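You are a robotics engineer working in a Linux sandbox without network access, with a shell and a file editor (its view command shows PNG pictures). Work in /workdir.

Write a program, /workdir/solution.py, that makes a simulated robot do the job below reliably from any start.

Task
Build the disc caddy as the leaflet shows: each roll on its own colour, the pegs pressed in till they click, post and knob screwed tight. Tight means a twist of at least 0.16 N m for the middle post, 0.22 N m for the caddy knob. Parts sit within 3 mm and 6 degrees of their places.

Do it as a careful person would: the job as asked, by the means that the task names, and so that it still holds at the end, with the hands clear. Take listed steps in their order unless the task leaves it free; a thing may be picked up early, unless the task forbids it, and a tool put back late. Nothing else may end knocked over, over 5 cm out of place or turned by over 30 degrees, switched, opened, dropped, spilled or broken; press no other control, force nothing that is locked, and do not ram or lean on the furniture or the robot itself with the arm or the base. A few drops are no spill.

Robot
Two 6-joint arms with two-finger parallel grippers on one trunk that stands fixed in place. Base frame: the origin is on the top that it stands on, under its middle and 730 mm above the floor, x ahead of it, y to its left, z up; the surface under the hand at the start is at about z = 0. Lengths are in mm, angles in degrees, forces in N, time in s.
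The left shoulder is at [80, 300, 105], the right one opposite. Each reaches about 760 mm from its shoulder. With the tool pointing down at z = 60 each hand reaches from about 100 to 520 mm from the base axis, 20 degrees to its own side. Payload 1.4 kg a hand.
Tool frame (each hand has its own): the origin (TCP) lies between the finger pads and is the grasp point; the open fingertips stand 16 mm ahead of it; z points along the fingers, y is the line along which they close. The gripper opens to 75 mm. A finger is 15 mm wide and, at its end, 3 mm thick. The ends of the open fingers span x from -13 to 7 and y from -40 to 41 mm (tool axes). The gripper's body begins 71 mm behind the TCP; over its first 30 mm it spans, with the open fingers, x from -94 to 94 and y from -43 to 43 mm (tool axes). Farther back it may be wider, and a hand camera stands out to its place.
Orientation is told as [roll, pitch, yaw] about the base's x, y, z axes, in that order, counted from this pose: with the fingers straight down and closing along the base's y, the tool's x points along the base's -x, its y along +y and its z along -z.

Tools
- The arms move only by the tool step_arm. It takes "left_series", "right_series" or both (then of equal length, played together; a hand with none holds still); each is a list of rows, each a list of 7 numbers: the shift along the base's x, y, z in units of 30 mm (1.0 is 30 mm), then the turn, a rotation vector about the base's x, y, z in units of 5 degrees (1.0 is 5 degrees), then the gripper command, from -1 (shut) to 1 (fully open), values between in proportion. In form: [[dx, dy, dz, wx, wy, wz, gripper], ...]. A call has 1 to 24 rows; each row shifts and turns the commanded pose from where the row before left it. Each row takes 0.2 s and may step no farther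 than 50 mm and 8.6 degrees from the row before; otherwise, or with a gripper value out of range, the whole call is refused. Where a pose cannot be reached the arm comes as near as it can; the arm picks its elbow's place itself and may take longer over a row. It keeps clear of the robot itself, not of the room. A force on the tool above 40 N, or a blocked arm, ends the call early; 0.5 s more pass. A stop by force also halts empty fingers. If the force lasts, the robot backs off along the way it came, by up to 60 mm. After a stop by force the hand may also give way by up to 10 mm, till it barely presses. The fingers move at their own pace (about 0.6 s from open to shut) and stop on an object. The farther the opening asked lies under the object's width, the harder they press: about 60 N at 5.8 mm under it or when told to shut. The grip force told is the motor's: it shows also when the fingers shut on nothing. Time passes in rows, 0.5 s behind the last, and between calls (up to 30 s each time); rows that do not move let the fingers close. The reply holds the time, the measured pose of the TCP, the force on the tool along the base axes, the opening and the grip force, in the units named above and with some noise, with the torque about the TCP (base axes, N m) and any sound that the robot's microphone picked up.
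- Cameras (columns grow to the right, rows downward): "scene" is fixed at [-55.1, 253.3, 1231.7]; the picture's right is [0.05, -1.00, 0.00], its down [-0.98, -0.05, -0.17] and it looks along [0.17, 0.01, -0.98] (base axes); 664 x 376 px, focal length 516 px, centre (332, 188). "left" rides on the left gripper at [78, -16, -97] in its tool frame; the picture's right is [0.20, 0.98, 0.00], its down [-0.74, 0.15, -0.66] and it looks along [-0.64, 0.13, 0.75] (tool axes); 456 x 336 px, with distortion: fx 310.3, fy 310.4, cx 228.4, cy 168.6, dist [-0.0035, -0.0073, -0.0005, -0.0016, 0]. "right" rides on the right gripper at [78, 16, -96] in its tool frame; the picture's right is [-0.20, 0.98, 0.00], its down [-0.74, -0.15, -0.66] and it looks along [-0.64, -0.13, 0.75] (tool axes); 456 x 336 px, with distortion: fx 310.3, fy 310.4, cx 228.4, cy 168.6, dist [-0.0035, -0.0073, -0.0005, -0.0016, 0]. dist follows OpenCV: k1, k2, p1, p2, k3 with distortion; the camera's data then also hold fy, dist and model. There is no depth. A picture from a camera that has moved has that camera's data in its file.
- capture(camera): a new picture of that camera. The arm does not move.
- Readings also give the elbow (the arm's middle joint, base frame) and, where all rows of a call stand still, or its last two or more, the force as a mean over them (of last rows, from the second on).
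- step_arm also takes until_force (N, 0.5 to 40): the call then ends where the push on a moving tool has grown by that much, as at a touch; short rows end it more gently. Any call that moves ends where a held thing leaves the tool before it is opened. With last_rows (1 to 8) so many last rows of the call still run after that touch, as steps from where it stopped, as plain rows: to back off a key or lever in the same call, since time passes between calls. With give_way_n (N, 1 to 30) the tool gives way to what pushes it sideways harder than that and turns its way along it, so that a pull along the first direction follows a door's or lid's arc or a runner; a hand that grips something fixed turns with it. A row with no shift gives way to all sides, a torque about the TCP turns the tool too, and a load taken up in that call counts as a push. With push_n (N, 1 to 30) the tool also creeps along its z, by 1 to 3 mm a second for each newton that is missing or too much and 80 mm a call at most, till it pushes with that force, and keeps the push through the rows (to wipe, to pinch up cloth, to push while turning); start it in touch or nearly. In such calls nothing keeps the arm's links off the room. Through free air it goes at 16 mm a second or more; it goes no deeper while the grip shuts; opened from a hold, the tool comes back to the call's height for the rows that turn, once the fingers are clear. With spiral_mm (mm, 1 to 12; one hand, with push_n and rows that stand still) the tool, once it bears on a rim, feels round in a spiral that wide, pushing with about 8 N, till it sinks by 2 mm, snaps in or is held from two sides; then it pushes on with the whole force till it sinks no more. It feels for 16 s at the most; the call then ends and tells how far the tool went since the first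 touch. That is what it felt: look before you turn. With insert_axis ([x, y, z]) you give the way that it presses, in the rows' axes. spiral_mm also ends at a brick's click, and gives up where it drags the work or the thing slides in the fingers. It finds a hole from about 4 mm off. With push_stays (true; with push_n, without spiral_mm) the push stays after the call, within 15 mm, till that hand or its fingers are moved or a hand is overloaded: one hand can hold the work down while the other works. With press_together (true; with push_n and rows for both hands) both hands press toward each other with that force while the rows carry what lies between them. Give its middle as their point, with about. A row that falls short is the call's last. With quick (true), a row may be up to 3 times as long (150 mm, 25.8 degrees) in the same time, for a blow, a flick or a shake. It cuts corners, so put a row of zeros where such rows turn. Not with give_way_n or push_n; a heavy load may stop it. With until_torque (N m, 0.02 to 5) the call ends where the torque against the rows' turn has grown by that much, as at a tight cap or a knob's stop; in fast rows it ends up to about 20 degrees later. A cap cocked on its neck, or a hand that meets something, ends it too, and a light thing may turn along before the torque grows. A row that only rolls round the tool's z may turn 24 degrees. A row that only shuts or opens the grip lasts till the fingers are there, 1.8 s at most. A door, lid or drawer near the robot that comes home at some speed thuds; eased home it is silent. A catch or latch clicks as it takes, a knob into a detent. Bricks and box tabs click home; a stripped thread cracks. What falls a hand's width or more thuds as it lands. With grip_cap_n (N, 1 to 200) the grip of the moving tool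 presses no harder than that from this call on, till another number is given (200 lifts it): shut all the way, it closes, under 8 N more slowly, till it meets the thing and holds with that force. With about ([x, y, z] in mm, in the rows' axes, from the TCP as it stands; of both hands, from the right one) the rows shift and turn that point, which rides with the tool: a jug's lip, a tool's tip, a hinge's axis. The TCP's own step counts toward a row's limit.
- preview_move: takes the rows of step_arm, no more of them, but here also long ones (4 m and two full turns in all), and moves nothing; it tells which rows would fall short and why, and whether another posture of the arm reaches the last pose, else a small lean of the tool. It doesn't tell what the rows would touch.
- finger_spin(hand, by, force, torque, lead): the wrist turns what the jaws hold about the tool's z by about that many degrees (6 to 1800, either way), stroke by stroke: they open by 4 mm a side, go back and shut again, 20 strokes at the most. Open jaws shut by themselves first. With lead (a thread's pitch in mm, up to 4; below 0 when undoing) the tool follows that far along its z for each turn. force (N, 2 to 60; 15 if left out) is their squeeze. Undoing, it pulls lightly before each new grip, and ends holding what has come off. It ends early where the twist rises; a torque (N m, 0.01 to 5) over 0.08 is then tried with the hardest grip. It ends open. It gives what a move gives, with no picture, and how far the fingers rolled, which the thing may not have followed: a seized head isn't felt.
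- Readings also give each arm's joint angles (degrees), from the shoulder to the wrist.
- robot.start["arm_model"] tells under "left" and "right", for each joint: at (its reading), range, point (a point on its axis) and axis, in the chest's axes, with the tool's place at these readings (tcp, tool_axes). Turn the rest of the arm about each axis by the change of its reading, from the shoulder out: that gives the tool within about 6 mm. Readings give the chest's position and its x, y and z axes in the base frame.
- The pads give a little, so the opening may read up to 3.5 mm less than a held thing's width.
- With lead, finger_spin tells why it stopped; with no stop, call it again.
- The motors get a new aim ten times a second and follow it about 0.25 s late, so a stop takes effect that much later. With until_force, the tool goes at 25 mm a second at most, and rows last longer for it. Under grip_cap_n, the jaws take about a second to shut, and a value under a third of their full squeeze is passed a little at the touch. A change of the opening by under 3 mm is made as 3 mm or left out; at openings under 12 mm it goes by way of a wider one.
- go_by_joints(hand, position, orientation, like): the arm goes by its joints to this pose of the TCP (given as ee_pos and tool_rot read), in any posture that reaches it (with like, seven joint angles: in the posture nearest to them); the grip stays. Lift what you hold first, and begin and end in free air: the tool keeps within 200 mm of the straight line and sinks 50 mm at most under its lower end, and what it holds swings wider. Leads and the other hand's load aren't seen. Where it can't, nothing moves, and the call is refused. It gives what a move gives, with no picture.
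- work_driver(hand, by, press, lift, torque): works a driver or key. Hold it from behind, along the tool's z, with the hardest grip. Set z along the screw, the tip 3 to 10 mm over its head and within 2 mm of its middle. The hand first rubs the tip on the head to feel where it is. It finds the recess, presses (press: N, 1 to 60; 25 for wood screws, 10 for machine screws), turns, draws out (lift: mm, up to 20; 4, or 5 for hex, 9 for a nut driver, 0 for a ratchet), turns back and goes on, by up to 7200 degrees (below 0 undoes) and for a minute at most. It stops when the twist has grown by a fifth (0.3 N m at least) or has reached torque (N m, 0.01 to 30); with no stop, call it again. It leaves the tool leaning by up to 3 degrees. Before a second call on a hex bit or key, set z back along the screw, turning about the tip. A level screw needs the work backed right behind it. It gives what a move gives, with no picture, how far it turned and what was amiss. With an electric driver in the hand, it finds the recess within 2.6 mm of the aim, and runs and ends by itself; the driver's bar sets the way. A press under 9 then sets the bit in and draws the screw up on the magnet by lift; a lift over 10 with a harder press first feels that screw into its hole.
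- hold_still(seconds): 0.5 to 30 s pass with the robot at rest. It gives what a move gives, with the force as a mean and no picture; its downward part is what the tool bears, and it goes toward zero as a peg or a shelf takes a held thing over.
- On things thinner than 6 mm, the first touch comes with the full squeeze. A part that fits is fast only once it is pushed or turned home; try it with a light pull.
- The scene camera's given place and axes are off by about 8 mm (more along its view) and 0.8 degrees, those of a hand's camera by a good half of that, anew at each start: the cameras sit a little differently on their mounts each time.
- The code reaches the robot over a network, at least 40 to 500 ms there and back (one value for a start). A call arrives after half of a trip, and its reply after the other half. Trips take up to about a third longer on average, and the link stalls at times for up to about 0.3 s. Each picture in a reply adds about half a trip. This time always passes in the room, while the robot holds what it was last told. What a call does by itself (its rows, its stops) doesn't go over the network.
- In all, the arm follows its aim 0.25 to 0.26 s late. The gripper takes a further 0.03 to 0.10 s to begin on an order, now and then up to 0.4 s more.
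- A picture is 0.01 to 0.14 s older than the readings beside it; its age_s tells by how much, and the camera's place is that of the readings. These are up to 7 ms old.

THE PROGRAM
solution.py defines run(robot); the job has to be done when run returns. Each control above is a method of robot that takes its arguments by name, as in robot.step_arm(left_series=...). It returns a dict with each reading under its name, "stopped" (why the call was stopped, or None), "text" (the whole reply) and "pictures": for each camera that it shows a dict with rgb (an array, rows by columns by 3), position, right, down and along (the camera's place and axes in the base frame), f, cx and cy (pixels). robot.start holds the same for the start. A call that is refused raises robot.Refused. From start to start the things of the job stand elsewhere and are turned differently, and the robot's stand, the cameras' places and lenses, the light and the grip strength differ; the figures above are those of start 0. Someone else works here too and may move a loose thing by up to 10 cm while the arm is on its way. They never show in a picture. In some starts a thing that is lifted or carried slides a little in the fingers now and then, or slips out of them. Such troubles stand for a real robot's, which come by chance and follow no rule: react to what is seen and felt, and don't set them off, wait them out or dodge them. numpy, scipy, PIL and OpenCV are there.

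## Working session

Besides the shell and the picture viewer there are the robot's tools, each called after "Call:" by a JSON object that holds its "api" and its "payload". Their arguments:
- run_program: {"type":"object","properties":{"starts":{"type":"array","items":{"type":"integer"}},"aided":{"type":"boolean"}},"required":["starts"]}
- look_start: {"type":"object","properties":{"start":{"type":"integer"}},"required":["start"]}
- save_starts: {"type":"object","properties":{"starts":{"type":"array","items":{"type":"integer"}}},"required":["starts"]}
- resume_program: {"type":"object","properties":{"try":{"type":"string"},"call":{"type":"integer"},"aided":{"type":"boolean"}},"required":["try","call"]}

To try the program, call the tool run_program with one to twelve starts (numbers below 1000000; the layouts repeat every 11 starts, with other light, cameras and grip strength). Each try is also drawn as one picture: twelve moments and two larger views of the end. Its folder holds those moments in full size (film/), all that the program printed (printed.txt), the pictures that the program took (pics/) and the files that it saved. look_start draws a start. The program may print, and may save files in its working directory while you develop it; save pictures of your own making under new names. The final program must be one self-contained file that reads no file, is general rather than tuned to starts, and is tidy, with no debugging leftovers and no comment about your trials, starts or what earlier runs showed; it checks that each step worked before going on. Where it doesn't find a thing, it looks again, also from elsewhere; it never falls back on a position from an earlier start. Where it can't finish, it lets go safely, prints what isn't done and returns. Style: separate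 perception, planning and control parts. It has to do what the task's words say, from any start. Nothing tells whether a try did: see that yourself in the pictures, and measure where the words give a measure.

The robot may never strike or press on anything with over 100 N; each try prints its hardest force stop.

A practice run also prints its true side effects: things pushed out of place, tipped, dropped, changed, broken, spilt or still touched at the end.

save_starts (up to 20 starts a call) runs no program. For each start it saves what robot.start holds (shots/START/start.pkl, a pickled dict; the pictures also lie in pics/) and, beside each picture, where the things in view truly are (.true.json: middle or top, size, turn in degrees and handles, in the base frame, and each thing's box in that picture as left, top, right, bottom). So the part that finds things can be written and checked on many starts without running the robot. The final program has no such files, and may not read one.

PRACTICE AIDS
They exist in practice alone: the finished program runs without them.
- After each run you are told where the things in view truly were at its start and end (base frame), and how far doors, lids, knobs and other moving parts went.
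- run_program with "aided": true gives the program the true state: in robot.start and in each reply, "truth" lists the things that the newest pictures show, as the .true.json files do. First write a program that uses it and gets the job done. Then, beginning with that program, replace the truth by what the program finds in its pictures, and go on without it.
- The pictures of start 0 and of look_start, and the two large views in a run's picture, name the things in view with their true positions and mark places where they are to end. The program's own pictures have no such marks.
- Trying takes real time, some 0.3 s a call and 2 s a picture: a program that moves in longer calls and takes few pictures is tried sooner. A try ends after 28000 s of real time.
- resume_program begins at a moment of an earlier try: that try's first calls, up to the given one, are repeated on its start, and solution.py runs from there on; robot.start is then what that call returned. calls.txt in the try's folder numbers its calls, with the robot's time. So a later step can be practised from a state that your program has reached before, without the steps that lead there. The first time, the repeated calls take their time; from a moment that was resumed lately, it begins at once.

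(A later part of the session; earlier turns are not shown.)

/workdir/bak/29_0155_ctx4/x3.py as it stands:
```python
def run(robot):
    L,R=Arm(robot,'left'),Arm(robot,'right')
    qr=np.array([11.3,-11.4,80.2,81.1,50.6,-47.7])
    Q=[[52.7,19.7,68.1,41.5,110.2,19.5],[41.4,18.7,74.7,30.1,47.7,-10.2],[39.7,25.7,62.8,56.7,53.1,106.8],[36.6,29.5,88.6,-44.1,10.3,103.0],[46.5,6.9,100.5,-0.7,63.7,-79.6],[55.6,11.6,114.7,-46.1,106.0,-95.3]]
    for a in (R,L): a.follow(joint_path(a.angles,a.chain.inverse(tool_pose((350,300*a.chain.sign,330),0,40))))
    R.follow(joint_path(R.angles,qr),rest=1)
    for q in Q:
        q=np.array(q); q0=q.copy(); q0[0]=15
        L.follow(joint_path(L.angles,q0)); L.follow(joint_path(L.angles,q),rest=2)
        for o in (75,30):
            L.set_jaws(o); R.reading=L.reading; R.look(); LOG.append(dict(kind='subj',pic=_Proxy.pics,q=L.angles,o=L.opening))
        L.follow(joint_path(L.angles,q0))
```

```bash
cd /workdir && ls && wc -l src/* && cat mk.sh && cat devlog.py && cat x3.py
```

```text
__pycache__
bak
bk.sh
dev.py
devba.py
devlog.py
explib.py
m1.py
m2.py
m3.py
m4.py
mk.sh
mont.py
old
pics
runs
shots
show.py
solution.py
src
start0
t10.py
t11.py
t12.py
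t13.py
t14.py
t15.py
t16.py
t17.py
t18.py
t19.py
t20.py
t21.py
t22.py
t23.py
t24.py
t25.py
t26.py
t27.py
t28.py
t29.py
t30.py
t31.py
t4.py
t5.py
t6.py
t7.py
t8.py
t9.py
tmp
x1.py
x2.py
x3.py
   14 src/00_head.py
  226 src/10_geometry.py
  243 src/20_vision.py
   87 src/25_search.py
  162 src/30_models.py
   55 src/33_room.py
  212 src/35_world.py
  241 src/50_planning.py
  116 src/60_control.py
  117 src/70_job.py
 1473 total
#!/bin/bash
# usage: mk.sh [extra files...]  -> solution.py
cd /workdir; cat src/*.py "$@" > solution.py; python -m py_compile solution.py


# ---- development log (not part of the final program)
import pickle as _pk, traceback as _tb, time as _time
LOG = []
NOTES = open('notes.txt', 'w')
def note(*a):
    with np.printoptions(precision=2, suppress=True, linewidth=200):
        print(f'[{_Proxy.calls} p{_Proxy.pics} t{_Proxy.t:.0f}]', *a, file=NOTES, flush=True)
class _Proxy:
    calls = 0; pics = 0; t = 0
    def __init__(s, r): s._r = r
    def __getattr__(s, n):
        a = getattr(s._r, n)
        if not callable(a) or isinstance(a, type): return a
        def f(**k):
            _Proxy.calls += 1
            r = a(**k); _Proxy.t = r.get('time', _Proxy.t)
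            if n == 'capture': _Proxy.pics += 1
            LOG.append(dict(kind=n, n=_Proxy.calls, pic=_Proxy.pics, args=k, r={x: y for x, y in r.items() if x != 'pictures'},
                            meta={c: {x: y for x, y in p.items() if x != 'rgb'} for c, p in (r.get('pictures') or {}).items()}))
            ex = [l for l in r.get('text', '').split('\n') if l and not l.startswith(('left_', 'right_', 'chest', 'time', 'left joints', 'right joints', 'stops so far'))]
            if n != 'capture' and (ex or r.get('stopped')): note('  !', n, ex)
            return r
        return f
_look = Arm.look
def _logged_look(self):
    v = _look(self); v.index = _Proxy.pics
    LOG.append(dict(kind='view', pic=v.index, side=self.side, angles=v.angles, pose=v.pose.copy(), opening=self.opening, mount=self.model.mount, errors=self.model.errors))
    return v
Arm.look = _logged_look
_fit_pose = fit_pose
def fit_pose(view, shape, pose, *a, **k):
    f = _fit_pose(view, shape, pose, *a, **k)
    names = {id(x.shape): x.name for x in [POST, PEG, LID, COLLAR, KNOB, *ROLLS.values()]}; names[id(BASE_SHAPE)] = 'base'; names[id(RACK_SHAPE)] = 'rack'
    if hasattr(view, 'index'):
        name = names.get(id(shape), 'base' if shape.pieces[0] is BASE_SHAPE.pieces[0] else 'rack')
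        LOG.append(dict(kind='fit', pic=view.index, name=name, cam=view.pose.copy(), prior=pose.copy(), pose=f.pose.copy(), support=f.support, count=f.count,
                        px=outline(view, shape, f.pose, a[1] if len(a) > 1 else k.get('others', ()), 4).pixels.astype(np.float16)))
    return f
_run = run
def run(robot):
    t0 = _time.time()
    try: _run(_Proxy(robot))
    except Exception:
        note(_tb.format_exc()); print(_tb.format_exc()[-120:])
        import gc
        for o in gc.get_objects():
            if type(o) is Job: checkpoint(o, 'crash'); break
    finally:
        note('real', _time.time() - t0, 'cpu', _time.process_time())
        _pk.dump((robot.start, LOG), open('log.pkl', 'wb'))
def checkpoint(job, name, **extra):
    robots = [a.robot for a in job.arms]; readings = [a.reading for a in job.arms]
    for a in job.arms: a.robot = None; a.reading = {k: v for k, v in a.reading.items() if k != 'pictures'}
    class P(_pk.Pickler):
        def persistent_id(s, o): return o.__name__ if isinstance(o, type) and globals().get(o.__name__) is o and o.__module__ == Job.__module__ else None
    with open(f'ck_{name}.pkl', 'wb') as f: P(f).dump((job, extra))
    for a, r, d in zip(job.arms, robots, readings): a.robot = r; a.reading = d
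    note('CHECKPOINT', name, 'call', _Proxy.calls)
def restore(robot, run, name):
    class U(_pk.Unpickler):
        def persistent_load(s, n): return globals()[n]
    job, extra = U(open(f'/workdir/runs/{run}/ck_{name}.pkl', 'rb')).load()
    kinds = {k.name: k for k in [POST, PEG, LID, COLLAR, KNOB, *ROLLS.values()]}
    for p in job.world.parts: p.kind = kinds[p.kind.name]; p.shape = p.kind.shape
    job.world.base.shape = BASE_SHAPE; job.world.rack.shape = RACK_SHAPE
    for a in job.arms: a.robot = robot; a.reading = robot.start
    return job, extra
def run(robot):
    job,x=restore(robot,'025_start1','collar'); L,R=job.arms; w=job.world; part=w.knob; kind=KNOB
    seat=carry(w.base.pose,part.seat)
    pitch=job.planner(L,part).best_pitch(part.kind,part.position,seat)
    held=job.pick(L,part,pitch)
    y0,y1=job.planner(L).widest_stroke(kind,seat+13*UP,pitch)
    held,base,yaw=job.bring(L,part,held,pitch,y0-10); note('pitch',pitch,y0,y1)
    def st(tag):
        p=(inverse(base@pose_of(part.seat))@L.tool@held)[:3,3]; note(tag,p,round(yaw_of(L.tool)),L.read('ft_force'),L.read('wrist_torque'),L.opening); return p[2]
    for gap in (8,5,2,0):
        L.glide(job.aim(L,part,held,base,yaw,gap),8,rest=1); st(f'down {gap}')
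    L.look()
    c=carry(L.tool,held[:3,3])
    L.follow(turning_path(L.model,L.tool,c,y1-yaw),until_torque=.15); st('turned')
    z=st('z'); part.pose=base@pose_of(part.seat+z*UP)
    L.set_jaws(48); st('open')
    y0,y1=job.planner(L,part).widest_stroke(kind,part.position,pitch); note(y0,y1)
    for i in range(30):
        L.follow(turning_path(L.model,L.tool,part.position,(y0-yaw_of(L.tool)+180)%360-180))
        if i%3==0:
            v=L.look(); b=w.locate_base(v,part); part.pose=b@pose_of((0,0,part.position[2]))
            f=fit_pose(v,part.shape,part.pose,[.5,.5,3,.1,.1,.01]); note('knob',(inverse(b)@f.pose)[:3,3],f.support); part.pose=f.pose
        g=grasp_pose(kind,part.position,y0,pitch); L.settle(g,PAD,.9,3); c=part.position
        L.set_jaws(0,grip_cap_n=15)
        stopped=L.follow(turning_path(L.model,L.tool,c,y1-y0),until_torque=0.15); st('turned')
        if stopped: break
        L.set_jaws(48)
    checkpoint(job,'snug',c=c,y0=y0,y1=y1,pitch=pitch)
    w.locate_base(L.look())
```

```bash
cd /workdir && cat src/00_head* src/10_geometry* src/30_models*
```

```text
"""Build the disc caddy: post, five rolls, ten pegs, lid, collar, knob."""

import copy
import functools
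import itertools
import math
from dataclasses import dataclass, field

import cv2
import numpy as np
from scipy.optimize import least_squares
from scipy.spatial.transform import Rotation


# ======================================================================================
# Geometry and kinematics (mm, degrees; a pose is a 4 x 4 matrix)
# ======================================================================================

UP = np.array([0.0, 0.0, 1.0])
TOOL_DOWN = np.diag([-1.0, 1.0, -1.0])
JOINT_RANGE = np.array([[-148, 173], [-88, 118], [2, 175], [-88, 88], [2, 178], [-118, 118]], float)
UPPER_ARM, FOREARM, WRIST = 264.0, np.array([245.0, 0.0, 60.0]), 74.0
WRIST_TO_TCP = np.array([-44.05, 0.0, -166.3])


def rot_x(angle):
    c, s = math.cos(math.radians(angle)), math.sin(math.radians(angle))
    return np.array([[1, 0, 0], [0, c, -s], [0, s, c]])


def rot_y(angle):
    c, s = math.cos(math.radians(angle)), math.sin(math.radians(angle))
    return np.array([[c, 0, s], [0, 1, 0], [-s, 0, c]])


def rot_z(angle):
    c, s = math.cos(math.radians(angle)), math.sin(math.radians(angle))
    return np.array([[c, -s, 0], [s, c, 0], [0, 0, 1]])


def turn(rotvec):
    return cv2.Rodrigues(np.radians(np.asarray(rotvec, float)))[0]


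def turn_vector(rotation):
    return Rotation.from_matrix(rotation).as_rotvec(degrees=True)


def pose_of(position=(0, 0, 0), rotation=None):
    pose = np.eye(4)
    pose[:3, 3] = position
    if rotation is not None:
        pose[:3, :3] = rotation
    return pose


def inverse(pose):
    return pose_of(-pose[:3, :3].T @ pose[:3, 3], pose[:3, :3].T)


def carry(pose, points):
    return np.asarray(points, float) @ pose[:3, :3].T + pose[:3, 3]


def shifted(pose, shift):
    return pose_of(pose[:3, 3] + shift, pose[:3, :3])


def raised(pose, height):
    return shifted(pose, height * UP)


def nudged(pose, step):
    """The pose shifted by step[:3] and turned about its own origin by step[3:]."""
    return pose_of(pose[:3, 3] + step[:3], turn(step[3:]) @ pose[:3, :3])


def difference(pose, origin):
    """The step for which nudged(origin, step) is pose."""
    return np.r_[pose[:3, 3] - origin[:3, 3], turn_vector(pose[:3, :3] @ origin[:3, :3].T)]


def swung(pose, centre, rotation):
    """The pose turned about a point."""
    return pose_of(centre + rotation @ (pose[:3, 3] - centre), rotation @ pose[:3, :3])


def length(vector):
    return float(np.linalg.norm(vector))


def unit(vectors):
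    vectors = np.asarray(vectors, float)
    return vectors / np.maximum(np.linalg.norm(vectors, axis=-1, keepdims=True), 1e-9)


def heading(vector):
    return math.degrees(math.atan2(vector[1], vector[0]))


def polar(radius, angle):
    return radius * rot_z(angle)[:, 0]


def lean_of(pose):
    """The angle between the z axis of a pose and the vertical."""
    return math.degrees(math.acos(np.clip(pose[2, 2], -1, 1)))


def tool_pose(position, yaw, pitch=0.0):
    """A tool that closes level, faces along yaw, and whose fingers point ahead by pitch."""
    return pose_of(position, rot_z(yaw) @ rot_y(-pitch) @ TOOL_DOWN)


def yaw_of(tool):
    return heading(tool[:3, 1]) - 90


class Chain:
    """The nominal kinematics of one arm."""

    def __init__(self, side):
        self.sign = 1.0 if side == "left" else -1.0
        self.foot = np.array([60.0, 300.0 * self.sign, 105.0])

    def frames(self, q):
        """The tool pose, a point on each joint's axis, and the axes."""
        s = self.sign
        r1 = rot_z(-s * q[0])
        r4 = r1 @ rot_y(q[1] + q[2] + q[3] - 180)
        r5 = r4 @ rot_x(s * (q[4] - 90))
        r6 = r5 @ rot_z(s * q[5])
        shoulder = self.foot + 20 * r1[:, 0]
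        elbow = shoulder + r1 @ rot_y(q[1])[:, 2] * UPPER_ARM
        wrist = elbow + r1 @ rot_y(q[1] + q[2] - 90) @ FOREARM
        hub = wrist - WRIST * r4[:, 2]
        points = np.array([self.foot, shoulder, elbow, wrist, hub, hub])
        axes = np.array([-s * UP, r1[:, 1], r1[:, 1], r1[:, 1], s * r4[:, 0], s * r5[:, 2]])
        return pose_of(hub + r6 @ WRIST_TO_TCP, r6 @ TOOL_DOWN), points, axes

    def forward(self, q):
        return self.frames(q)[0]

    def inverse(self, pose):
        """The joint angles for a tool pose (limits not checked), or None if it is too far."""
        r6 = pose[:3, :3] @ TOOL_DOWN
        hub = pose[:3, 3] - r6 @ WRIST_TO_TCP - self.foot
        swing = heading(hub)
        m = rot_z(-swing) @ r6
        pitch = math.degrees(math.atan2(m[0, 2], m[2, 2]))
        roll = -math.degrees(math.asin(np.clip(m[1, 2], -1, 1)))
        spin = math.degrees(math.atan2(m[1, 0], m[1, 1]))
        out, _, up = rot_z(-swing) @ hub + WRIST * rot_y(pitch)[:, 2] - [20, 0, 0]
        fore = length(FOREARM)
        cosine = (out ** 2 + up ** 2 - UPPER_ARM ** 2 - fore ** 2) / (2 * UPPER_ARM * fore)
        if abs(cosine) > 1:
            return None
        bend = math.acos(cosine)
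        q2 = math.degrees(math.atan2(out, up) - math.atan2(fore * math.sin(bend), UPPER_ARM + fore * cosine))
        q3 = math.degrees(bend + math.atan2(FOREARM[2], FOREARM[0]))
        s = self.sign
        return np.array([-s * swing, q2, q3, pitch + 180 - q2 - q3, 90 + s * roll, s * spin])

    def jacobian(self, q):
        """The tool's shift (mm) and turn (degrees) for one degree of each joint."""
        pose, points, axes = self.frames(q)
        return np.vstack([np.radians(np.cross(axes, pose[:3, 3] - points)).T, axes.T])

    def weight_torques(self, q):
        """Roughly what the arm's own weight asks of each joint, in N m."""
        pose, points, axes = self.frames(q)
        torques = np.zeros(6)
        masses = [(1.4, (points[1] + points[2]) / 2, 2), (1.0, (points[2] + points[3]) / 2, 3),
                  (0.4, points[3], 3), (0.4, points[4], 4), (0.9, carry(pose, [-30, 0, -95]), 6)]
        for mass, centre, count in masses:
            lever = centre - points[:count]
            torques[:count] += 0.00981 * mass * (axes[:count, 1] * lever[:, 0] - axes[:count, 0] * lever[:, 1])
        return torques


def joint_margin(q):
    """How far the joints are from their ends and the elbow from being stretched, in degrees."""
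    if q is None:
        return -90.0
    return float(min((q - JOINT_RANGE[:, 0]).min(), (JOINT_RANGE[:, 1] - q).min(), (q[2] - 30) / 2))


class ArmModel:
    """Where tool and camera truly are at given joint readings: offsets, sag, play and the camera's mount."""

    ERROR_SPREAD = np.r_[np.full(6, 2.5), 0.2, 0.2, 1.0, 1.0, 0.2, 0.5]

    def __init__(self, chain, mount, errors=np.zeros(12)):
        self.chain, self.mount, self.errors = chain, mount, errors

    def joint_errors(self, q):
        torques = self.chain.weight_torques(q)
        sag, play = self.errors[6:10] * torques[1:5], self.errors[10:] * np.tanh(torques[4:] / 0.04)
        return self.errors[:6] + np.r_[0, sag, 0] + np.r_[np.zeros(4), play]

    def tool(self, q):
        return self.chain.forward(q + self.joint_errors(q))

    def camera(self, q):
        return self.tool(q) @ self.mount

    def angles(self, tool):
        """The readings at which the tool truly has this pose, or None."""
        q = self.chain.inverse(tool)
        return None if q is None else q - self.joint_errors(q - self.joint_errors(q))

    def margin(self, tool):
        return joint_margin(self.angles(tool))

    def bearing(self, point):
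        return heading(point - self.chain.foot)

    def calibrated(self, sightings):
        """The model that best explains (readings, pose of one level thing as the camera saw it) pairs.

        Also gives that thing's pose and each sighting's misfit in units of its expected noise."""
        def model_of(x):
            return ArmModel(self.chain, pose_of(x[12:15], turn(x[15:18])) @ self.mount, x[:12])

        def level_pose(x):
            return pose_of(x[18:21], rot_z(x[21]))

        def misfits(x):
            model, pose = model_of(x), level_pose(x)
            return np.array([difference(model.camera(q) @ seen, pose) for q, seen in sightings]) / noise

        noise = np.array([0.7, 0.7, 0.4, 0.14, 0.14, 0.25])
        spread = np.r_[self.ERROR_SPREAD, np.full(3, 0.4), np.full(3, 0.3)]
        first = self.camera(sightings[0][0]) @ sightings[0][1]
        guess = np.r_[self.errors, np.zeros(6), first[:2, 3], 0, heading(first[:3, 0])]
        x = least_squares(lambda x: np.r_[misfits(x).ravel(), x[:18] / spread, x[20] / 0.5],
                          guess, loss="soft_l1", f_scale=1.5, max_nfev=40).x
        return model_of(x), level_pose(x), abs(misfits(x)).max(1)


# ======================================================================================
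# The shapes of the hand and of the kit (origin at the foot of a thing, z up)
# ======================================================================================

# The robot's camera mast and the arms' feet, as cylinders (x, y, radius, top)
ROBOT_CYLINDERS = [(0, 0, 45, 900), (60, 300, 55, 145), (60, -300, 55, 145)]
UPPER_ARM_RADIUS = 38.0
FULL_OPENING = 75.0
PAD = np.array([-1.0, 0.0, 10.0])
# z, least x, greatest x, and the inner and outer face measured from half the opening
FINGER_LEVELS = [(16.2, -4.5, 6.4, 0.1, 2.9), (2.9, -16.6, 6.4, 0.1, 5.2), (-10.8, -29.3, 6.5, 1.0, 7.6),
                 (-28.0, -45.2, 6.6, 2.1, 14.7), (-39.0, -54.0, 7.0, 3.0, 19.5), (-50.0, -73.0, 7.0, 4.0, 24.5),
                 (-56.5, -94.0, 7.0, 4.5, 25.5), (-68.0, -94.0, 7.0, 4.5, 25.5)]
# The ranges of x, y and z of the gripper's body, its camera and the wrist
HAND_BOXES = [((-94, 7), (-43, 43), (-101, -62.5)), ((68, 102), (-32, 32), (-122, -88)),
              ((-75, -13), (-31, 31), (-140, -101)), ((-13, 30), (-14, 14), (-145, -122)),
              ((30, 68), (-22, 22), (-130, -108)), ((-140, -10), (-32, 32), (-195, -140))]


def finger_sections(opening):
    """The fingers as 2 x 2 x 2 arrays of corners, tips first."""
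    return [np.array([[[(x, side * (opening / 2 + y), level[0]) for y in level[3:]] for x in level[1:3]]
                      for level in pair])
            for pair in zip(FINGER_LEVELS, FINGER_LEVELS[1:]) for side in (-1, 1)]


def hand_sections(opening, boxes=HAND_BOXES):
    boxes = [np.array(list(itertools.product(*box)), float).reshape(2, 2, 2, 3) for box in boxes]
    return finger_sections(opening) + boxes


@functools.lru_cache
def hand_points(opening, spacing=20):
    """Points all over the surface of the hand."""
    points = []
    for corners in hand_sections(opening):
        sizes = [np.linalg.norm(np.diff(corners, axis=axis), axis=-1).max() for axis in range(3)]
        blends = [np.linspace([1, 0], [0, 1], int(size / spacing) + 2) for size in sizes]
        grid = np.einsum("ai,bj,ck,ijkd->abcd", *blends, corners)
        skin = np.ones(grid.shape[:3], bool)
        skin[1:-1, 1:-1, 1:-1] = False
        points.append(grid[skin])
    return np.vstack(points)


def finger_shape(opening):
    """The outline of the dark fingers' ends, without their outer rear corners, which are cut away."""
    ends = [corners.reshape(8, 3)[[0, 2, 3, 4, 6, 7]] for corners in finger_sections(opening)[:6]]
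    spans = [(3.5, 99), (-10, 2.3), (-27, -11.5)]
    return Shape([Piece(end, tuple(unit([1, 0.9, 0.7])), spans[k // 2]) for k, end in enumerate(ends)])


COLOURS = {"green": (80, 140, 95), "blue": (80, 120, 180), "pink": (190, 135, 140),
           "white": (190, 195, 205), "yellow": (190, 170, 60)}
TONES = {"green": (4.8, -0.36, 0.11), "blue": (4.85, -0.29, -0.4), "pink": (4.95, 0.25, 0.13),
         "white": (5.2, -0.03, -0.02), "yellow": (4.95, 0.1, 0.68),
         "walnut top": (4.1, 0.15, 0.19), "walnut side": (3.45, 0.29, 0.48),
         "brass top": (4.7, 0.19, 0.85), "brass side": (3.95, 0.38, 1.3), "bore": (3.2, 0.35, 0.7),
         "band": (3.95, 0.26, 0.53), "beech": (4.35, 0.22, 0.45), "under the lid": (4.65, 0.07, 0.15)}

BASE_TOP, SOCKET_TOP, STUD_TOP = 22.0, 34.9, 36.0
POCKETS = {colour: polar(57.8, 72 * k) for k, colour in enumerate(COLOURS)}
SOCKETS = [polar(88.0, 72 * k + side * 15.92) for k in range(5) for side in (-1, 1)]
RACK_HOLES = [np.array([40.0 * k, 24.0 * side, 8.0]) for k in range(-2, 3) for side in (-1, 1)]


def base_shape():
    pieces = [turned_piece([(105.25, 0), (105.25, 21.15)], contrast=unit([1, 0.8, 0.4]), span=(18, 99))]
    from_brass = unit([-0.7, -0.7, 0.5])
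    pieces.append(turned_piece([(3.45, BASE_TOP), (3.45, STUD_TOP)], contrast=from_brass))
    for colour, centre in POCKETS.items():
        to_wood = unit(np.subtract((60, 45, 45), COLOURS[colour]))
        pieces.append(turned_piece([(28.25, 26.2), (28.25, 26.65)], centre, contrast=to_wood))
    for centre in SOCKETS:
        pieces.append(turned_piece([(5.07, SOCKET_TOP)], centre, contrast=unit([1, 0.8, 0.1])))
        pieces.append(turned_piece([(6.75, BASE_TOP), (6.75, SOCKET_TOP)], centre, contrast=from_brass))
    sockets = [(x, y, 6.75, BASE_TOP, SOCKET_TOP) for x, y, _ in SOCKETS]
    return Shape(pieces, [(0, 0, 104, 0, 20.5), *sockets], [(0, 0, 106, 0, 27)])


def base_probe(filled):
    """The colours round the base: its pockets, or the tops of the rolls that stand in them."""
    return Probe.of([pair for colour, centre in POCKETS.items() for pair in rim_pairs(
        *((25, 70) if colour in filled else (28, 26)), range(0, 360, 45), TONES[colour], 7, centre)])


BASE_SHAPE = base_shape()
BASE_EDGE = Probe.of(rim_pairs(105, 21, range(0, 360, 12), TONES["walnut top"], 7))
RACK_SHAPE = Shape([Piece(np.array([(x, y, 18.0) for x in (-100.2, 100.2) for y in (-42.1, 42.1)]))],
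                   [(x, 0, 42, 0, 17) for x in (-58, -20, 20, 58)])


@dataclass
class Kind:
    """What a sort of part looks like, how it is taken, and how far above its seat it meets the caddy."""
    name: str
    shape: Shape
    probe: Probe
    grip_height: float
    grip_width: float
    squeeze: float
    pitches: tuple
    entry: float

    @property
    def height(self):
        return max(cylinder[4] for cylinder in self.shape.cylinders)


def roll_kind(colour):
    top, side = TONES[colour], np.subtract(TONES[colour], (0.6, 0, 0))
    shape = Shape([turned_piece([(25, 0), (25, 48)])] + [turned_piece([(25, z)]) for z in (17, 31, 48)],
                  [(0, 0, 25, 0, 48)])
    probe = Probe.of(side_pairs(25, (8, 39), side, 4) + rim_pairs(25, 48, range(60, 301, 30), top, 5)
                     + seam_pairs(25, 24, 39, TONES["band"]) + seam_pairs(25, 39, 24, side)
                     + seam_pairs(25, 9, 24, side))
    return Kind(colour + " roll", shape, probe, 39, 50, 20, (8, 0, 16, 24, 32, -8, 40), 13)


ROLLS = {colour: roll_kind(colour) for colour in COLOURS}
POST = Kind(
    "post",
    Shape([turned_piece([(13.8, 0.7), (13.8, 92.3)]), turned_piece([(13.8, 16.5)]),
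           turned_piece([(4, 92), (4, 142.2), (2.8, 143.7)])],
          [(0, 0, 13.8, 0, 92), (0, 0, 4, 92, 143)]),
    Probe.of(side_pairs(14, range(22, 90, 12), TONES["walnut side"], 4) + side_pairs(14, (7,), TONES["brass side"], 4)
             + seam_pairs(14, 7, 22, TONES["brass side"]) + seam_pairs(14, 22, 7, TONES["walnut side"])
             + side_pairs(4, (108, 124), TONES["brass side"], 4)),
    76, 28, 200, (0, 8, 16, 24, 32), 14)
PEG = Kind(
    "peg",
    Shape([turned_piece([(6, 10)] + [(6 * math.cos(a), 75 + 6 * math.sin(a)) for a in np.linspace(0, 1.5, 6)])],
          [(0, 0, 4.8, 0, 10), (0, 0, 6, 10, 76), (0, 0, 3, 76, 80)]),
    Probe.of(side_pairs(6, range(18, 76, 8), TONES["beech"], 2.5)
             + [((0, y, 78), (-5, 2 * y, 84), TONES["beech"]) for y in (-2, 0, 2)]),
    62, 12, 200, (0, 8, 16, 24), 10)
LID = Kind(
    "lid",
    Shape([turned_piece([(103.7, 0), (103.7, 5)]), turned_piece([(20, 5), (20, 26)]), turned_piece([(20, 26)]),
           turned_piece([(4.5, 26)])], [(0, 0, 20, 5, 26)], [(0, 0, 104, 0, 5)]),
    Probe.of(rim_pairs(104, 4, range(0, 360, 24), TONES["under the lid"], 7)
             + rim_pairs(20, 26, range(90, 271, 30), TONES["beech"], 5)
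             + [(polar(30, a) + 4 * UP, polar(20, a) + 15 * UP, TONES["under the lid"]) for a in range(-60, 61, 20)]),
    16, 40, 200, (20, 24, 16, 28), 52)
COLLAR = Kind(
    "collar",
    Shape([turned_piece([(13, 0), (13, 15.5)]), turned_piece([(4.4, 16)])], [(0, 0, 13, 0, 16)]),
    Probe.of(side_pairs(13, (4, 10), TONES["brass side"], 3) + rim_pairs(13, 16, range(90, 271, 45), TONES["brass top"], 4)
             + [(polar(13, a) + 6 * UP, polar(19, a), TONES["brass side"]) for a in (-40, 0, 40)]
             + [((0, 0, 16), (0, y, 16), TONES["bore"]) for y in (-9, 9)]),
    11, 26, 200, (20, 24, 16, 28), 26)
KNOB = Kind(
    "knob",
    Shape([turned_piece([(11.7, 0), (11.7, 16)]),
           turned_piece([(16.5, 16), (17.9, 21), (17.8, 29), (13, 34.5), (5, 37)])],
          [(0, 0, 11.7, 0, 16), (0, 0, 16.5, 16, 30), (0, 0, 8, 30, 35.5)]),
    Probe.of(side_pairs(18, (20, 26), TONES["walnut side"], 4) + side_pairs(12, (3,), TONES["walnut side"], 4)
             + [(polar(9, a) + 35 * UP, polar(24, a) + 32 * UP, TONES["walnut top"]) for a in range(100, 261, 40)]
             + [(polar(12, a) + 5 * UP, polar(19, a), TONES["walnut side"]) for a in (-40, 0, 40)]),
    25, 36, 200, (20, 24, 16, 28), 10)
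```

```bash
cd /workdir && cat src/20_vision* src/25_search* src/33_room*
```

```text
# ======================================================================================
# Perception: pictures, and fitting the outlines of known shapes to them
# ======================================================================================

FAINT_EDGE = 4.0
EDGE_BIAS = 0.25


def sample(image, pixels):
    """Bilinear look-up of an image at an array of (column, row) pairs."""
    flat = np.asarray(pixels, np.float32).reshape(-1, 2)
    count = len(flat)
    grid = np.pad(flat, ((0, -count % 512 + 512 * (count == 0)), (0, 0))).reshape(-1, 512, 2)
    values = cv2.remap(image, grid, None, cv2.INTER_LINEAR, borderMode=cv2.BORDER_REPLICATE)
    return values.reshape(-1, *image.shape[2:])[:count].reshape(np.shape(pixels)[:-1] + image.shape[2:])


def told_camera_pose(picture):
    u, _, vt = np.linalg.svd(np.array([picture["right"], picture["down"], picture["along"]]).T)
    return pose_of(picture["position"], u @ vt)


class View:
    """A picture with its camera's lens and pose, and a mask of the pixels that the hand hides."""

    def __init__(self, picture, pose=None):
        self.rgb = np.asarray(picture["rgb"], np.float32)
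        self.pose = told_camera_pose(picture) if pose is None else pose
        self.focal = np.array([picture["f"], picture.get("fy", picture["f"])], float)
        self.centre = np.array([picture["cx"], picture["cy"]], float)
        self.distortion = np.asarray(picture.get("dist", np.zeros(5)), float)
        self.hidden = np.zeros(self.rgb.shape[:2], np.uint8)
        self.angles, self.cast = None, np.zeros(3)

    @property
    def eye(self):
        return self.pose[:3, 3]

    def seen_from(self, pose):
        """The same picture, with another pose of its camera and nothing masked."""
        view = copy.copy(self)
        view.pose, view.hidden = pose, np.zeros_like(self.hidden)
        return view

    def tone_image(self):
        logs = np.log(cv2.GaussianBlur(self.rgb, (0, 0), 0.8) + 6)
        return logs @ np.array([[1 / 3, 1, 0.5], [1 / 3, -1, 0.5], [1 / 3, 0, -1]], np.float32)

    def tones(self, pixels):
        """Log brightness, red over green, and yellow over blue, without the camera's cast."""
        return sample(self.tone_image, pixels) - self.cast

    def hide(self, solids):
        """Mask convex sets of points, such as the pieces of the hand."""
        for points in solids:
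            pixels = self.project(points[self.local(points)[:, 2] > 5])
            if len(pixels) >= 3:
                cv2.fillConvexPoly(self.hidden, cv2.convexHull(np.round(pixels).astype(np.int32)), 1)
        self.hidden = cv2.dilate(self.hidden, np.ones((7, 7), np.uint8))

    def local(self, points):
        return (points - self.eye) @ self.pose[:3, :3]

    def project(self, points):
        local = self.local(points)
        depth = np.maximum(local[..., 2], 1.0)
        x, y = np.clip(local[..., 0] / depth, -20, 20), np.clip(local[..., 1] / depth, -20, 20)
        k1, k2, p1, p2, k3 = self.distortion
        r2 = np.minimum(x * x + y * y, 1.5)
        k = 1 + r2 * (k1 + r2 * (k2 + r2 * k3))
        bent = np.stack([x * k + 2 * p1 * x * y + p2 * (r2 + 2 * x * x),
                         y * k + 2 * p2 * x * y + p1 * (r2 + 2 * y * y)], -1)
        return bent * self.focal + self.centre

    def shows(self, pixels, border=3):
        """Which pixels lie in the picture and are not hidden by the hand."""
        rows, columns = self.hidden.shape
        u, v = pixels[..., 0], pixels[..., 1]
        inside = (u >= border) & (u < columns - border) & (v >= border) & (v < rows - border)
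        free = self.hidden[np.clip(v, 0, rows - 1).astype(int), np.clip(u, 0, columns - 1).astype(int)] == 0
        return inside & free

    def pixel_rates(self, points, normals):
        """By how many pixels each point moves along its normal for a millimetre along each axis."""
        local = self.local(points)
        scaled = normals * self.focal / local[:, 2:]
        along = -(scaled * local[:, :2]).sum(1) / local[:, 2]
        return np.c_[scaled, along] @ self.pose[:3, :3].T


def outline(view, shape, pose, others=(), spacing=3.0):
    """The visible points of a shape's outlines: place, pixel, outward normal, expected contrast."""
    found = []
    for index, piece in enumerate(shape.pieces):
        world = carry(pose, piece.points)
        ahead = view.local(world)[:, 2] > 8
        if ahead.sum() < 3:
            continue
        own, pixels = piece.points[ahead], view.project(world[ahead])
        ring = cv2.convexHull(pixels.astype(np.float32), returnPoints=False).ravel()
        ring = np.r_[ring, ring[0]]
        edges = np.diff(pixels[ring], axis=0)
        run = np.r_[0, np.cumsum(np.linalg.norm(edges, axis=1) + 1e-9)]
        count = int(np.clip(run[-1] / spacing, 8, 400))
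        stops = (np.arange(count) + 0.5) * run[-1] / count
        k = np.searchsorted(run, stops) - 1
        share = ((stops - run[k]) / (run[k + 1] - run[k]))[:, None]
        points = own[ring[k]] * (1 - share) + own[ring[k + 1]] * share
        keep = (points[:, 2] >= piece.span[0]) & (points[:, 2] <= piece.span[1])
        normals = unit(edges[k][:, ::-1] * [1, -1])
        found.append(np.c_[points, normals, np.tile(piece.contrast, (count, 1)), np.full(count, index)][keep])
    table = np.vstack(found) if found else np.zeros((0, 9))
    points = carry(pose, table[:, :3])
    pixels = view.project(points)
    keep = view.shows(pixels)
    keep[keep] = ~shape.blocks(pose, points[keep], view.eye, -0.4)
    for other in others:
        keep[keep] = ~other.shape.blocks(other.pose, points[keep], view.eye, 1.5)
    return Outline(points[keep], pixels[keep], table[keep, 3:5], table[keep, 5:8], table[keep, 8].astype(int))


@dataclass
class Outline:
    points: np.ndarray
    pixels: np.ndarray
    normals: np.ndarray
    contrast: np.ndarray
    piece: np.ndarray


def edge_strength(steps, contrast):
    """The size of colour steps along the expected contrast, or in any colour where none is expected."""
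    contrast = contrast.reshape(len(contrast), *[1] * (steps.ndim - 2), 3)
    return np.where(contrast.any(-1), (steps * contrast).sum(-1), np.linalg.norm(steps, axis=-1))


def nearest_edges(view, line, reach):
    """For each outline point, the distance in pixels to the picture's edge, and that edge's strength."""
    offsets = np.arange(-reach - 1.5, reach + 1.51, 0.5)
    across = line.pixels[:, None] + line.normals[:, None] * offsets[:, None]
    along = (line.normals[:, ::-1] * [1, -1])[:, None]
    profile = sum(sample(view.rgb, across + k * along) for k in (-1.5, -0.5, 0.5, 1.5)) / 4
    steps = (profile[:, 4:] - profile[:, :-4] + profile[:, 3:-1] - profile[:, 1:-3]) / 2
    strength, offsets = edge_strength(steps, line.contrast), offsets[2:-2]
    before, middle, after = strength[:, :-2], strength[:, 1:-1], strength[:, 2:]
    peaks = np.where((middle >= before) & (middle >= after) & (middle > 0), middle, 0)
    best = np.argmax(peaks * np.exp(-0.7 * (offsets[1:-1] / reach) ** 2), axis=1)
    pick = np.arange(len(best)), best
    bend = np.minimum(before[pick] - 2 * middle[pick] + after[pick], -1e-6)
    return offsets[1:-1][best] + 0.25 * (before[pick] - after[pick]) / bend, peaks[pick]


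@dataclass
class Fit:
    """A fitted pose, and the share and the number of outline points that agree with the picture."""
    pose: np.ndarray
    support: float
    count: int


def fit_pose(view, shape, pose, spread, others=(), reaches=(6, 4, 3, 2, 2), frame=None, start=None):
    """Fit a shape's pose to the picture's edges.

    spread is the doubt about pose, along and about the axes of frame (or the vertical through its origin)."""
    frame = pose_of(pose[:3, 3]) if frame is None else frame
    basis = np.kron(np.eye(2), frame[:3, :3].T)
    basis[:3, 3:] = frame[:3, :3].T @ np.radians(np.cross(np.eye(3), frame[:3, 3] - pose[:3, 3])).T
    prior = np.diag(np.r_[np.zeros(6), EDGE_BIAS ** -2])
    prior[:6, :6] = basis.T @ np.diag(np.asarray(spread, float) ** -2.0) @ basis
    fit = Fit(pose if start is None else start, 0.0, 0)
    for reach in reaches:
        line = outline(view, shape, fit.pose, others)
        if len(line.points) < 8:
            return Fit(pose, 0.0, 0)
        gap, strength = nearest_edges(view, line, reach)
        rates = view.pixel_rates(line.points, line.normals)
        rates = np.c_[rates, np.radians(np.cross(line.points - fit.pose[:3, 3], rates)), np.ones(len(gap))]
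        trust = np.clip((strength - FAINT_EDGE / 2) / (3 * FAINT_EDGE), 0, 1)
        drift, step = np.r_[difference(fit.pose, pose), 0], np.zeros(7)
        for tolerance in (reach / 2, reach / 3, reach / 4, reach / 4):
            weight = trust / (1 + ((gap - rates @ step) / tolerance) ** 2)
            step = np.linalg.solve(rates.T @ (rates * weight[:, None]) + prior, rates.T @ (weight * gap) - prior @ drift)
        agrees = (abs(gap - rates @ step) < 1.0) & (strength > FAINT_EDGE)
        fit = Fit(nudged(fit.pose, step[:6]), float(agrees.mean()), int(agrees.sum()))
    return fit


@dataclass
class Piece:
    """A convex set of points whose outline shows as an edge, between the heights of span."""
    points: np.ndarray
    contrast: tuple = (0.0, 0.0, 0.0)
    span: tuple = (-np.inf, np.inf)


def turned_piece(profile, centre=(0, 0), **keywords):
    """A body of revolution from (radius, height) pairs."""
    count = int(12 * math.sqrt(max(radius for radius, _ in profile)))
    angles = np.arange(count) * 2 * np.pi / count
    rings = [np.c_[centre[0] + r * np.cos(angles), centre[1] + r * np.sin(angles), np.full(count, z)]
             for r, z in profile]
    return Piece(np.vstack(rings), **keywords)


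@dataclass
class Shape:
    """Outline pieces, and cylinders (x, y, radius, bottom, top) for the solid: opaque ones and open or clear ones."""
    pieces: list
    cylinders: list = field(default_factory=list)
    see_through: list = field(default_factory=list)

    @property
    def bulk(self):
        return np.array(self.cylinders + self.see_through, float)

    def joined(self, members):
        """This shape with others that are fixed to it, given as (shape, place of its foot)."""
        pieces, cylinders = list(self.pieces), list(self.cylinders)
        for shape, place in members:
            x, y, z = place
            pieces += [Piece(piece.points + place, piece.contrast, np.add(piece.span, z)) for piece in shape.pieces]
            cylinders += [np.add(cylinder, (x, y, 0, z, z)) for cylinder in shape.cylinders]
        return Shape(pieces, cylinders, self.see_through)

    def blocks(self, pose, points, eye, grow):
        """Which points this shape hides from the eye."""
        back = inverse(pose)
        start = carry(back, points)
        ray = carry(back, eye) - start
        rise = np.where(abs(ray[:, 2]) < 1e-6, 1e-6, ray[:, 2])
        flat = np.maximum((ray[:, :2] ** 2).sum(1), 1e-9)
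        hidden = np.zeros(len(points), bool)
        for x, y, radius, bottom, top in self.cylinders:
            ends = (np.array([[bottom + 0.3], [top + min(grow, 0.5)]]) - start[:, 2]) / rise
            first, last = np.maximum(ends.min(0), 0), np.minimum(ends.max(0), 1)
            offset = start[:, :2] - [x, y]
            nearest = np.clip(-(offset * ray[:, :2]).sum(1) / flat, first, last)
            distance = np.linalg.norm(offset + nearest[:, None] * ray[:, :2], axis=1)
            hidden |= (last > first) & (distance < radius + grow)
        return hidden


# ======================================================================================
# Perception: searching the table
# ======================================================================================

@dataclass
class Probe:
    """Pairs of points on the two sides of a thing's outline, and the tone expected on the inner side.

    Its x axis points to the camera, unless the thing's own heading is searched for."""
    inside: np.ndarray
    outside: np.ndarray
    tones: np.ndarray

    @staticmethod
    def of(pairs):
        return Probe(*(np.array(column, float) for column in zip(*pairs)))

    def lifted(self, height):
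        return Probe(self.inside + height * UP, self.outside + height * UP, self.tones)

    def thinned(self, stride):
        return Probe(self.inside[::stride], self.outside[::stride], self.tones[::stride])


def side_pairs(radius, heights, tone, gap):
    front = math.sqrt(radius ** 2 - (radius - gap) ** 2)
    return [((front, side * (radius - gap), z), (0, side * (radius + gap), z), tone)
            for z in heights for side in (-1, 1)]


def rim_pairs(radius, height, angles, tone, gap, centre=(0, 0, 0)):
    middle = np.add(centre, height * UP)
    return [(middle + polar(radius - gap, a), middle + polar(radius + gap, a), tone) for a in angles]


def seam_pairs(radius, inner, outer, tone):
    """Pairs above each other on the side of a cylinder that faces the camera."""
    return [(polar(radius, a) + inner * UP, polar(radius, a) + outer * UP, tone) for a in (-40, 0, 40)]


def table_spots(low, high, step):
    xs, ys = np.arange(low[0], high[0], step), np.arange(low[1], high[1], step)
    return np.stack(np.meshgrid(xs, ys, indexing="ij"), -1).reshape(-1, 2).astype(np.float32)


def probe_scores(views, probe, spots, headings=None):
    """How well a probe fits at each spot, from 0 to 1, over the views that show the spot."""
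    spread = np.array([0.5, 0.1, 0.1]) + np.outer(abs(probe.tones[:, 2]), [0, 0.02, 0.2])
    total, weight = np.zeros(len(spots)), np.full(len(spots), 0.25)
    for view in views:
        feet = np.c_[spots, np.full(len(spots), probe.inside[:, 2].mean())]
        pixels, depth = view.project(feet), view.local(feet)[:, 2]
        near = np.flatnonzero((depth > 40) & (abs(pixels - view.centre) < view.centre + 40).all(1))
        towards = view.eye[:2] - spots[near]
        angles = np.arctan2(towards[:, 1], towards[:, 0]) if headings is None else np.radians(headings[near])
        cos, sin = np.cos(angles)[:, None], np.sin(angles)[:, None]
        inner, outer = (view.project(np.stack([spots[near, :1] + cos * x - sin * y,
                                               spots[near, 1:] + sin * x + cos * y, z + 0 * cos], -1))
                        for x, y, z in (probe.inside.T, probe.outside.T))
        seen = view.shows(inner) & view.shows(outer)
        inner, outer = view.tones(inner), view.tones(outer)
        likeness = np.exp(-0.5 * (((inner - probe.tones) / spread) ** 2).sum(-1))
        step = 1 - np.exp(-(((inner - outer) / [0.2, 0.1, 0.12]) ** 2).sum(-1))
        sharpness = np.clip(view.focal[0] / depth[near], 0, 1) ** 2 if len(views) > 1 else 1.0
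        total[near] += sharpness * (likeness * step * seen).mean(1)
        weight[near] += sharpness * seen.mean(1)
    return total / weight


def sifted_scores(views, probe, spots, share=0.05):
    """probe_scores for the spots that look best at a first glance, and 0 for the others."""
    glance = probe_scores(views, probe.thinned(5), spots)
    best = np.argsort(-glance)[:max(int(share * len(spots)), 300)]
    scores = np.zeros(len(spots))
    scores[best] = probe_scores(views, probe, spots[best])
    return scores


def peaks(scores, spots, apart, count):
    """The indices of the best spots that lie apart."""
    scores, found = scores.copy(), []
    while len(found) < count and scores.max() > 0:
        found.append(int(scores.argmax()))
        scores[np.linalg.norm(spots - spots[found[-1]], axis=1) < apart] = 0
    return found


# ======================================================================================
# Perception: the walls beside the table and the leaflets behind the kit
# ======================================================================================

TABLE_LOW, TABLE_HIGH = (-40.0, -620.0), (620.0, 900.0)
WALL_BEYOND_TABLE = 15.0
LEAFLET_LEAN, LEAFLET_TOP = 0.55, 290.0


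def ground_map(view, xs, ys):
    """For a grid on the table: where the view shows it, where it shows wood, and where paper."""
    points = np.stack(np.broadcast_arrays(xs[:, None], ys[None], 0.0), -1)
    pixels = view.project(points)
    seen = view.shows(pixels) & (view.local(points)[..., 2] > 40)
    light, _, yellow = np.moveaxis(view.tones(pixels), -1, 0)
    return np.array([seen, seen & (yellow > 0.26), seen & (yellow < 0.26) & (light > 4.3)])


class Room:
    """What the arms have to keep off, apart from the things on the table."""

    def __init__(self, overview):
        self.left, self.right = (sign * self.wall_distance(overview, sign) for sign in (1, -1))
        self.ys = np.arange(TABLE_LOW[1], TABLE_HIGH[1], 5.0)
        self.leaflet_foot = np.full(len(self.ys), 2000.0)

    @staticmethod
    def wall_distance(overview, sign):
        """Where the table ends on one side. A wall may stand there."""
        distances = np.arange(380.0, 1100.0, 5.0)
        seen, wood, _ = ground_map(overview, np.arange(-40.0, 600.0, 8.0), sign * distances).sum(1)
        table = np.flatnonzero(wood >= 6)
        if len(table) == 0 or seen[table[-1] + 1:table[-1] + 17].sum() < 500:
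            return 2000.0
        return distances[table[-1]] + WALL_BEYOND_TABLE

    def add_leaflets(self, views, cylinders):
        """Note where the table gives way to large sheets that are none of the known things."""
        xs = np.arange(250.0, 720.0, 5.0)
        seen, wood, paper = sum(ground_map(view, xs, self.ys).astype(int) for view in views)
        sheet = (paper > 0) & (wood < 0.4 * seen) & (self.ys < self.left - 30) & (self.ys > self.right + 30)
        for x, y, radius, _ in cylinders:
            sheet &= np.hypot(xs[:, None] - x, self.ys - y) > radius + 6
        sheet = cv2.morphologyEx(cv2.medianBlur(sheet.astype(np.uint8), 7), cv2.MORPH_OPEN, np.ones((5, 21)))
        foot = np.where(sheet.any(0), xs[sheet.argmax(0)], 2000.0)
        foot = cv2.erode(foot[None], np.ones((1, 9)))[0]
        self.leaflet_foot = np.minimum(self.leaflet_foot, foot)

    def clearance(self, points):
        x, y, z = points.T
        ahead = np.interp(y, self.ys, self.leaflet_foot) + LEAFLET_LEAN * z - x
        leaflet = np.maximum(ahead / math.hypot(1, LEAFLET_LEAN), z - LEAFLET_TOP)
        return float(min(leaflet.min(), self.left - y.max(), y.min() - self.right))
```

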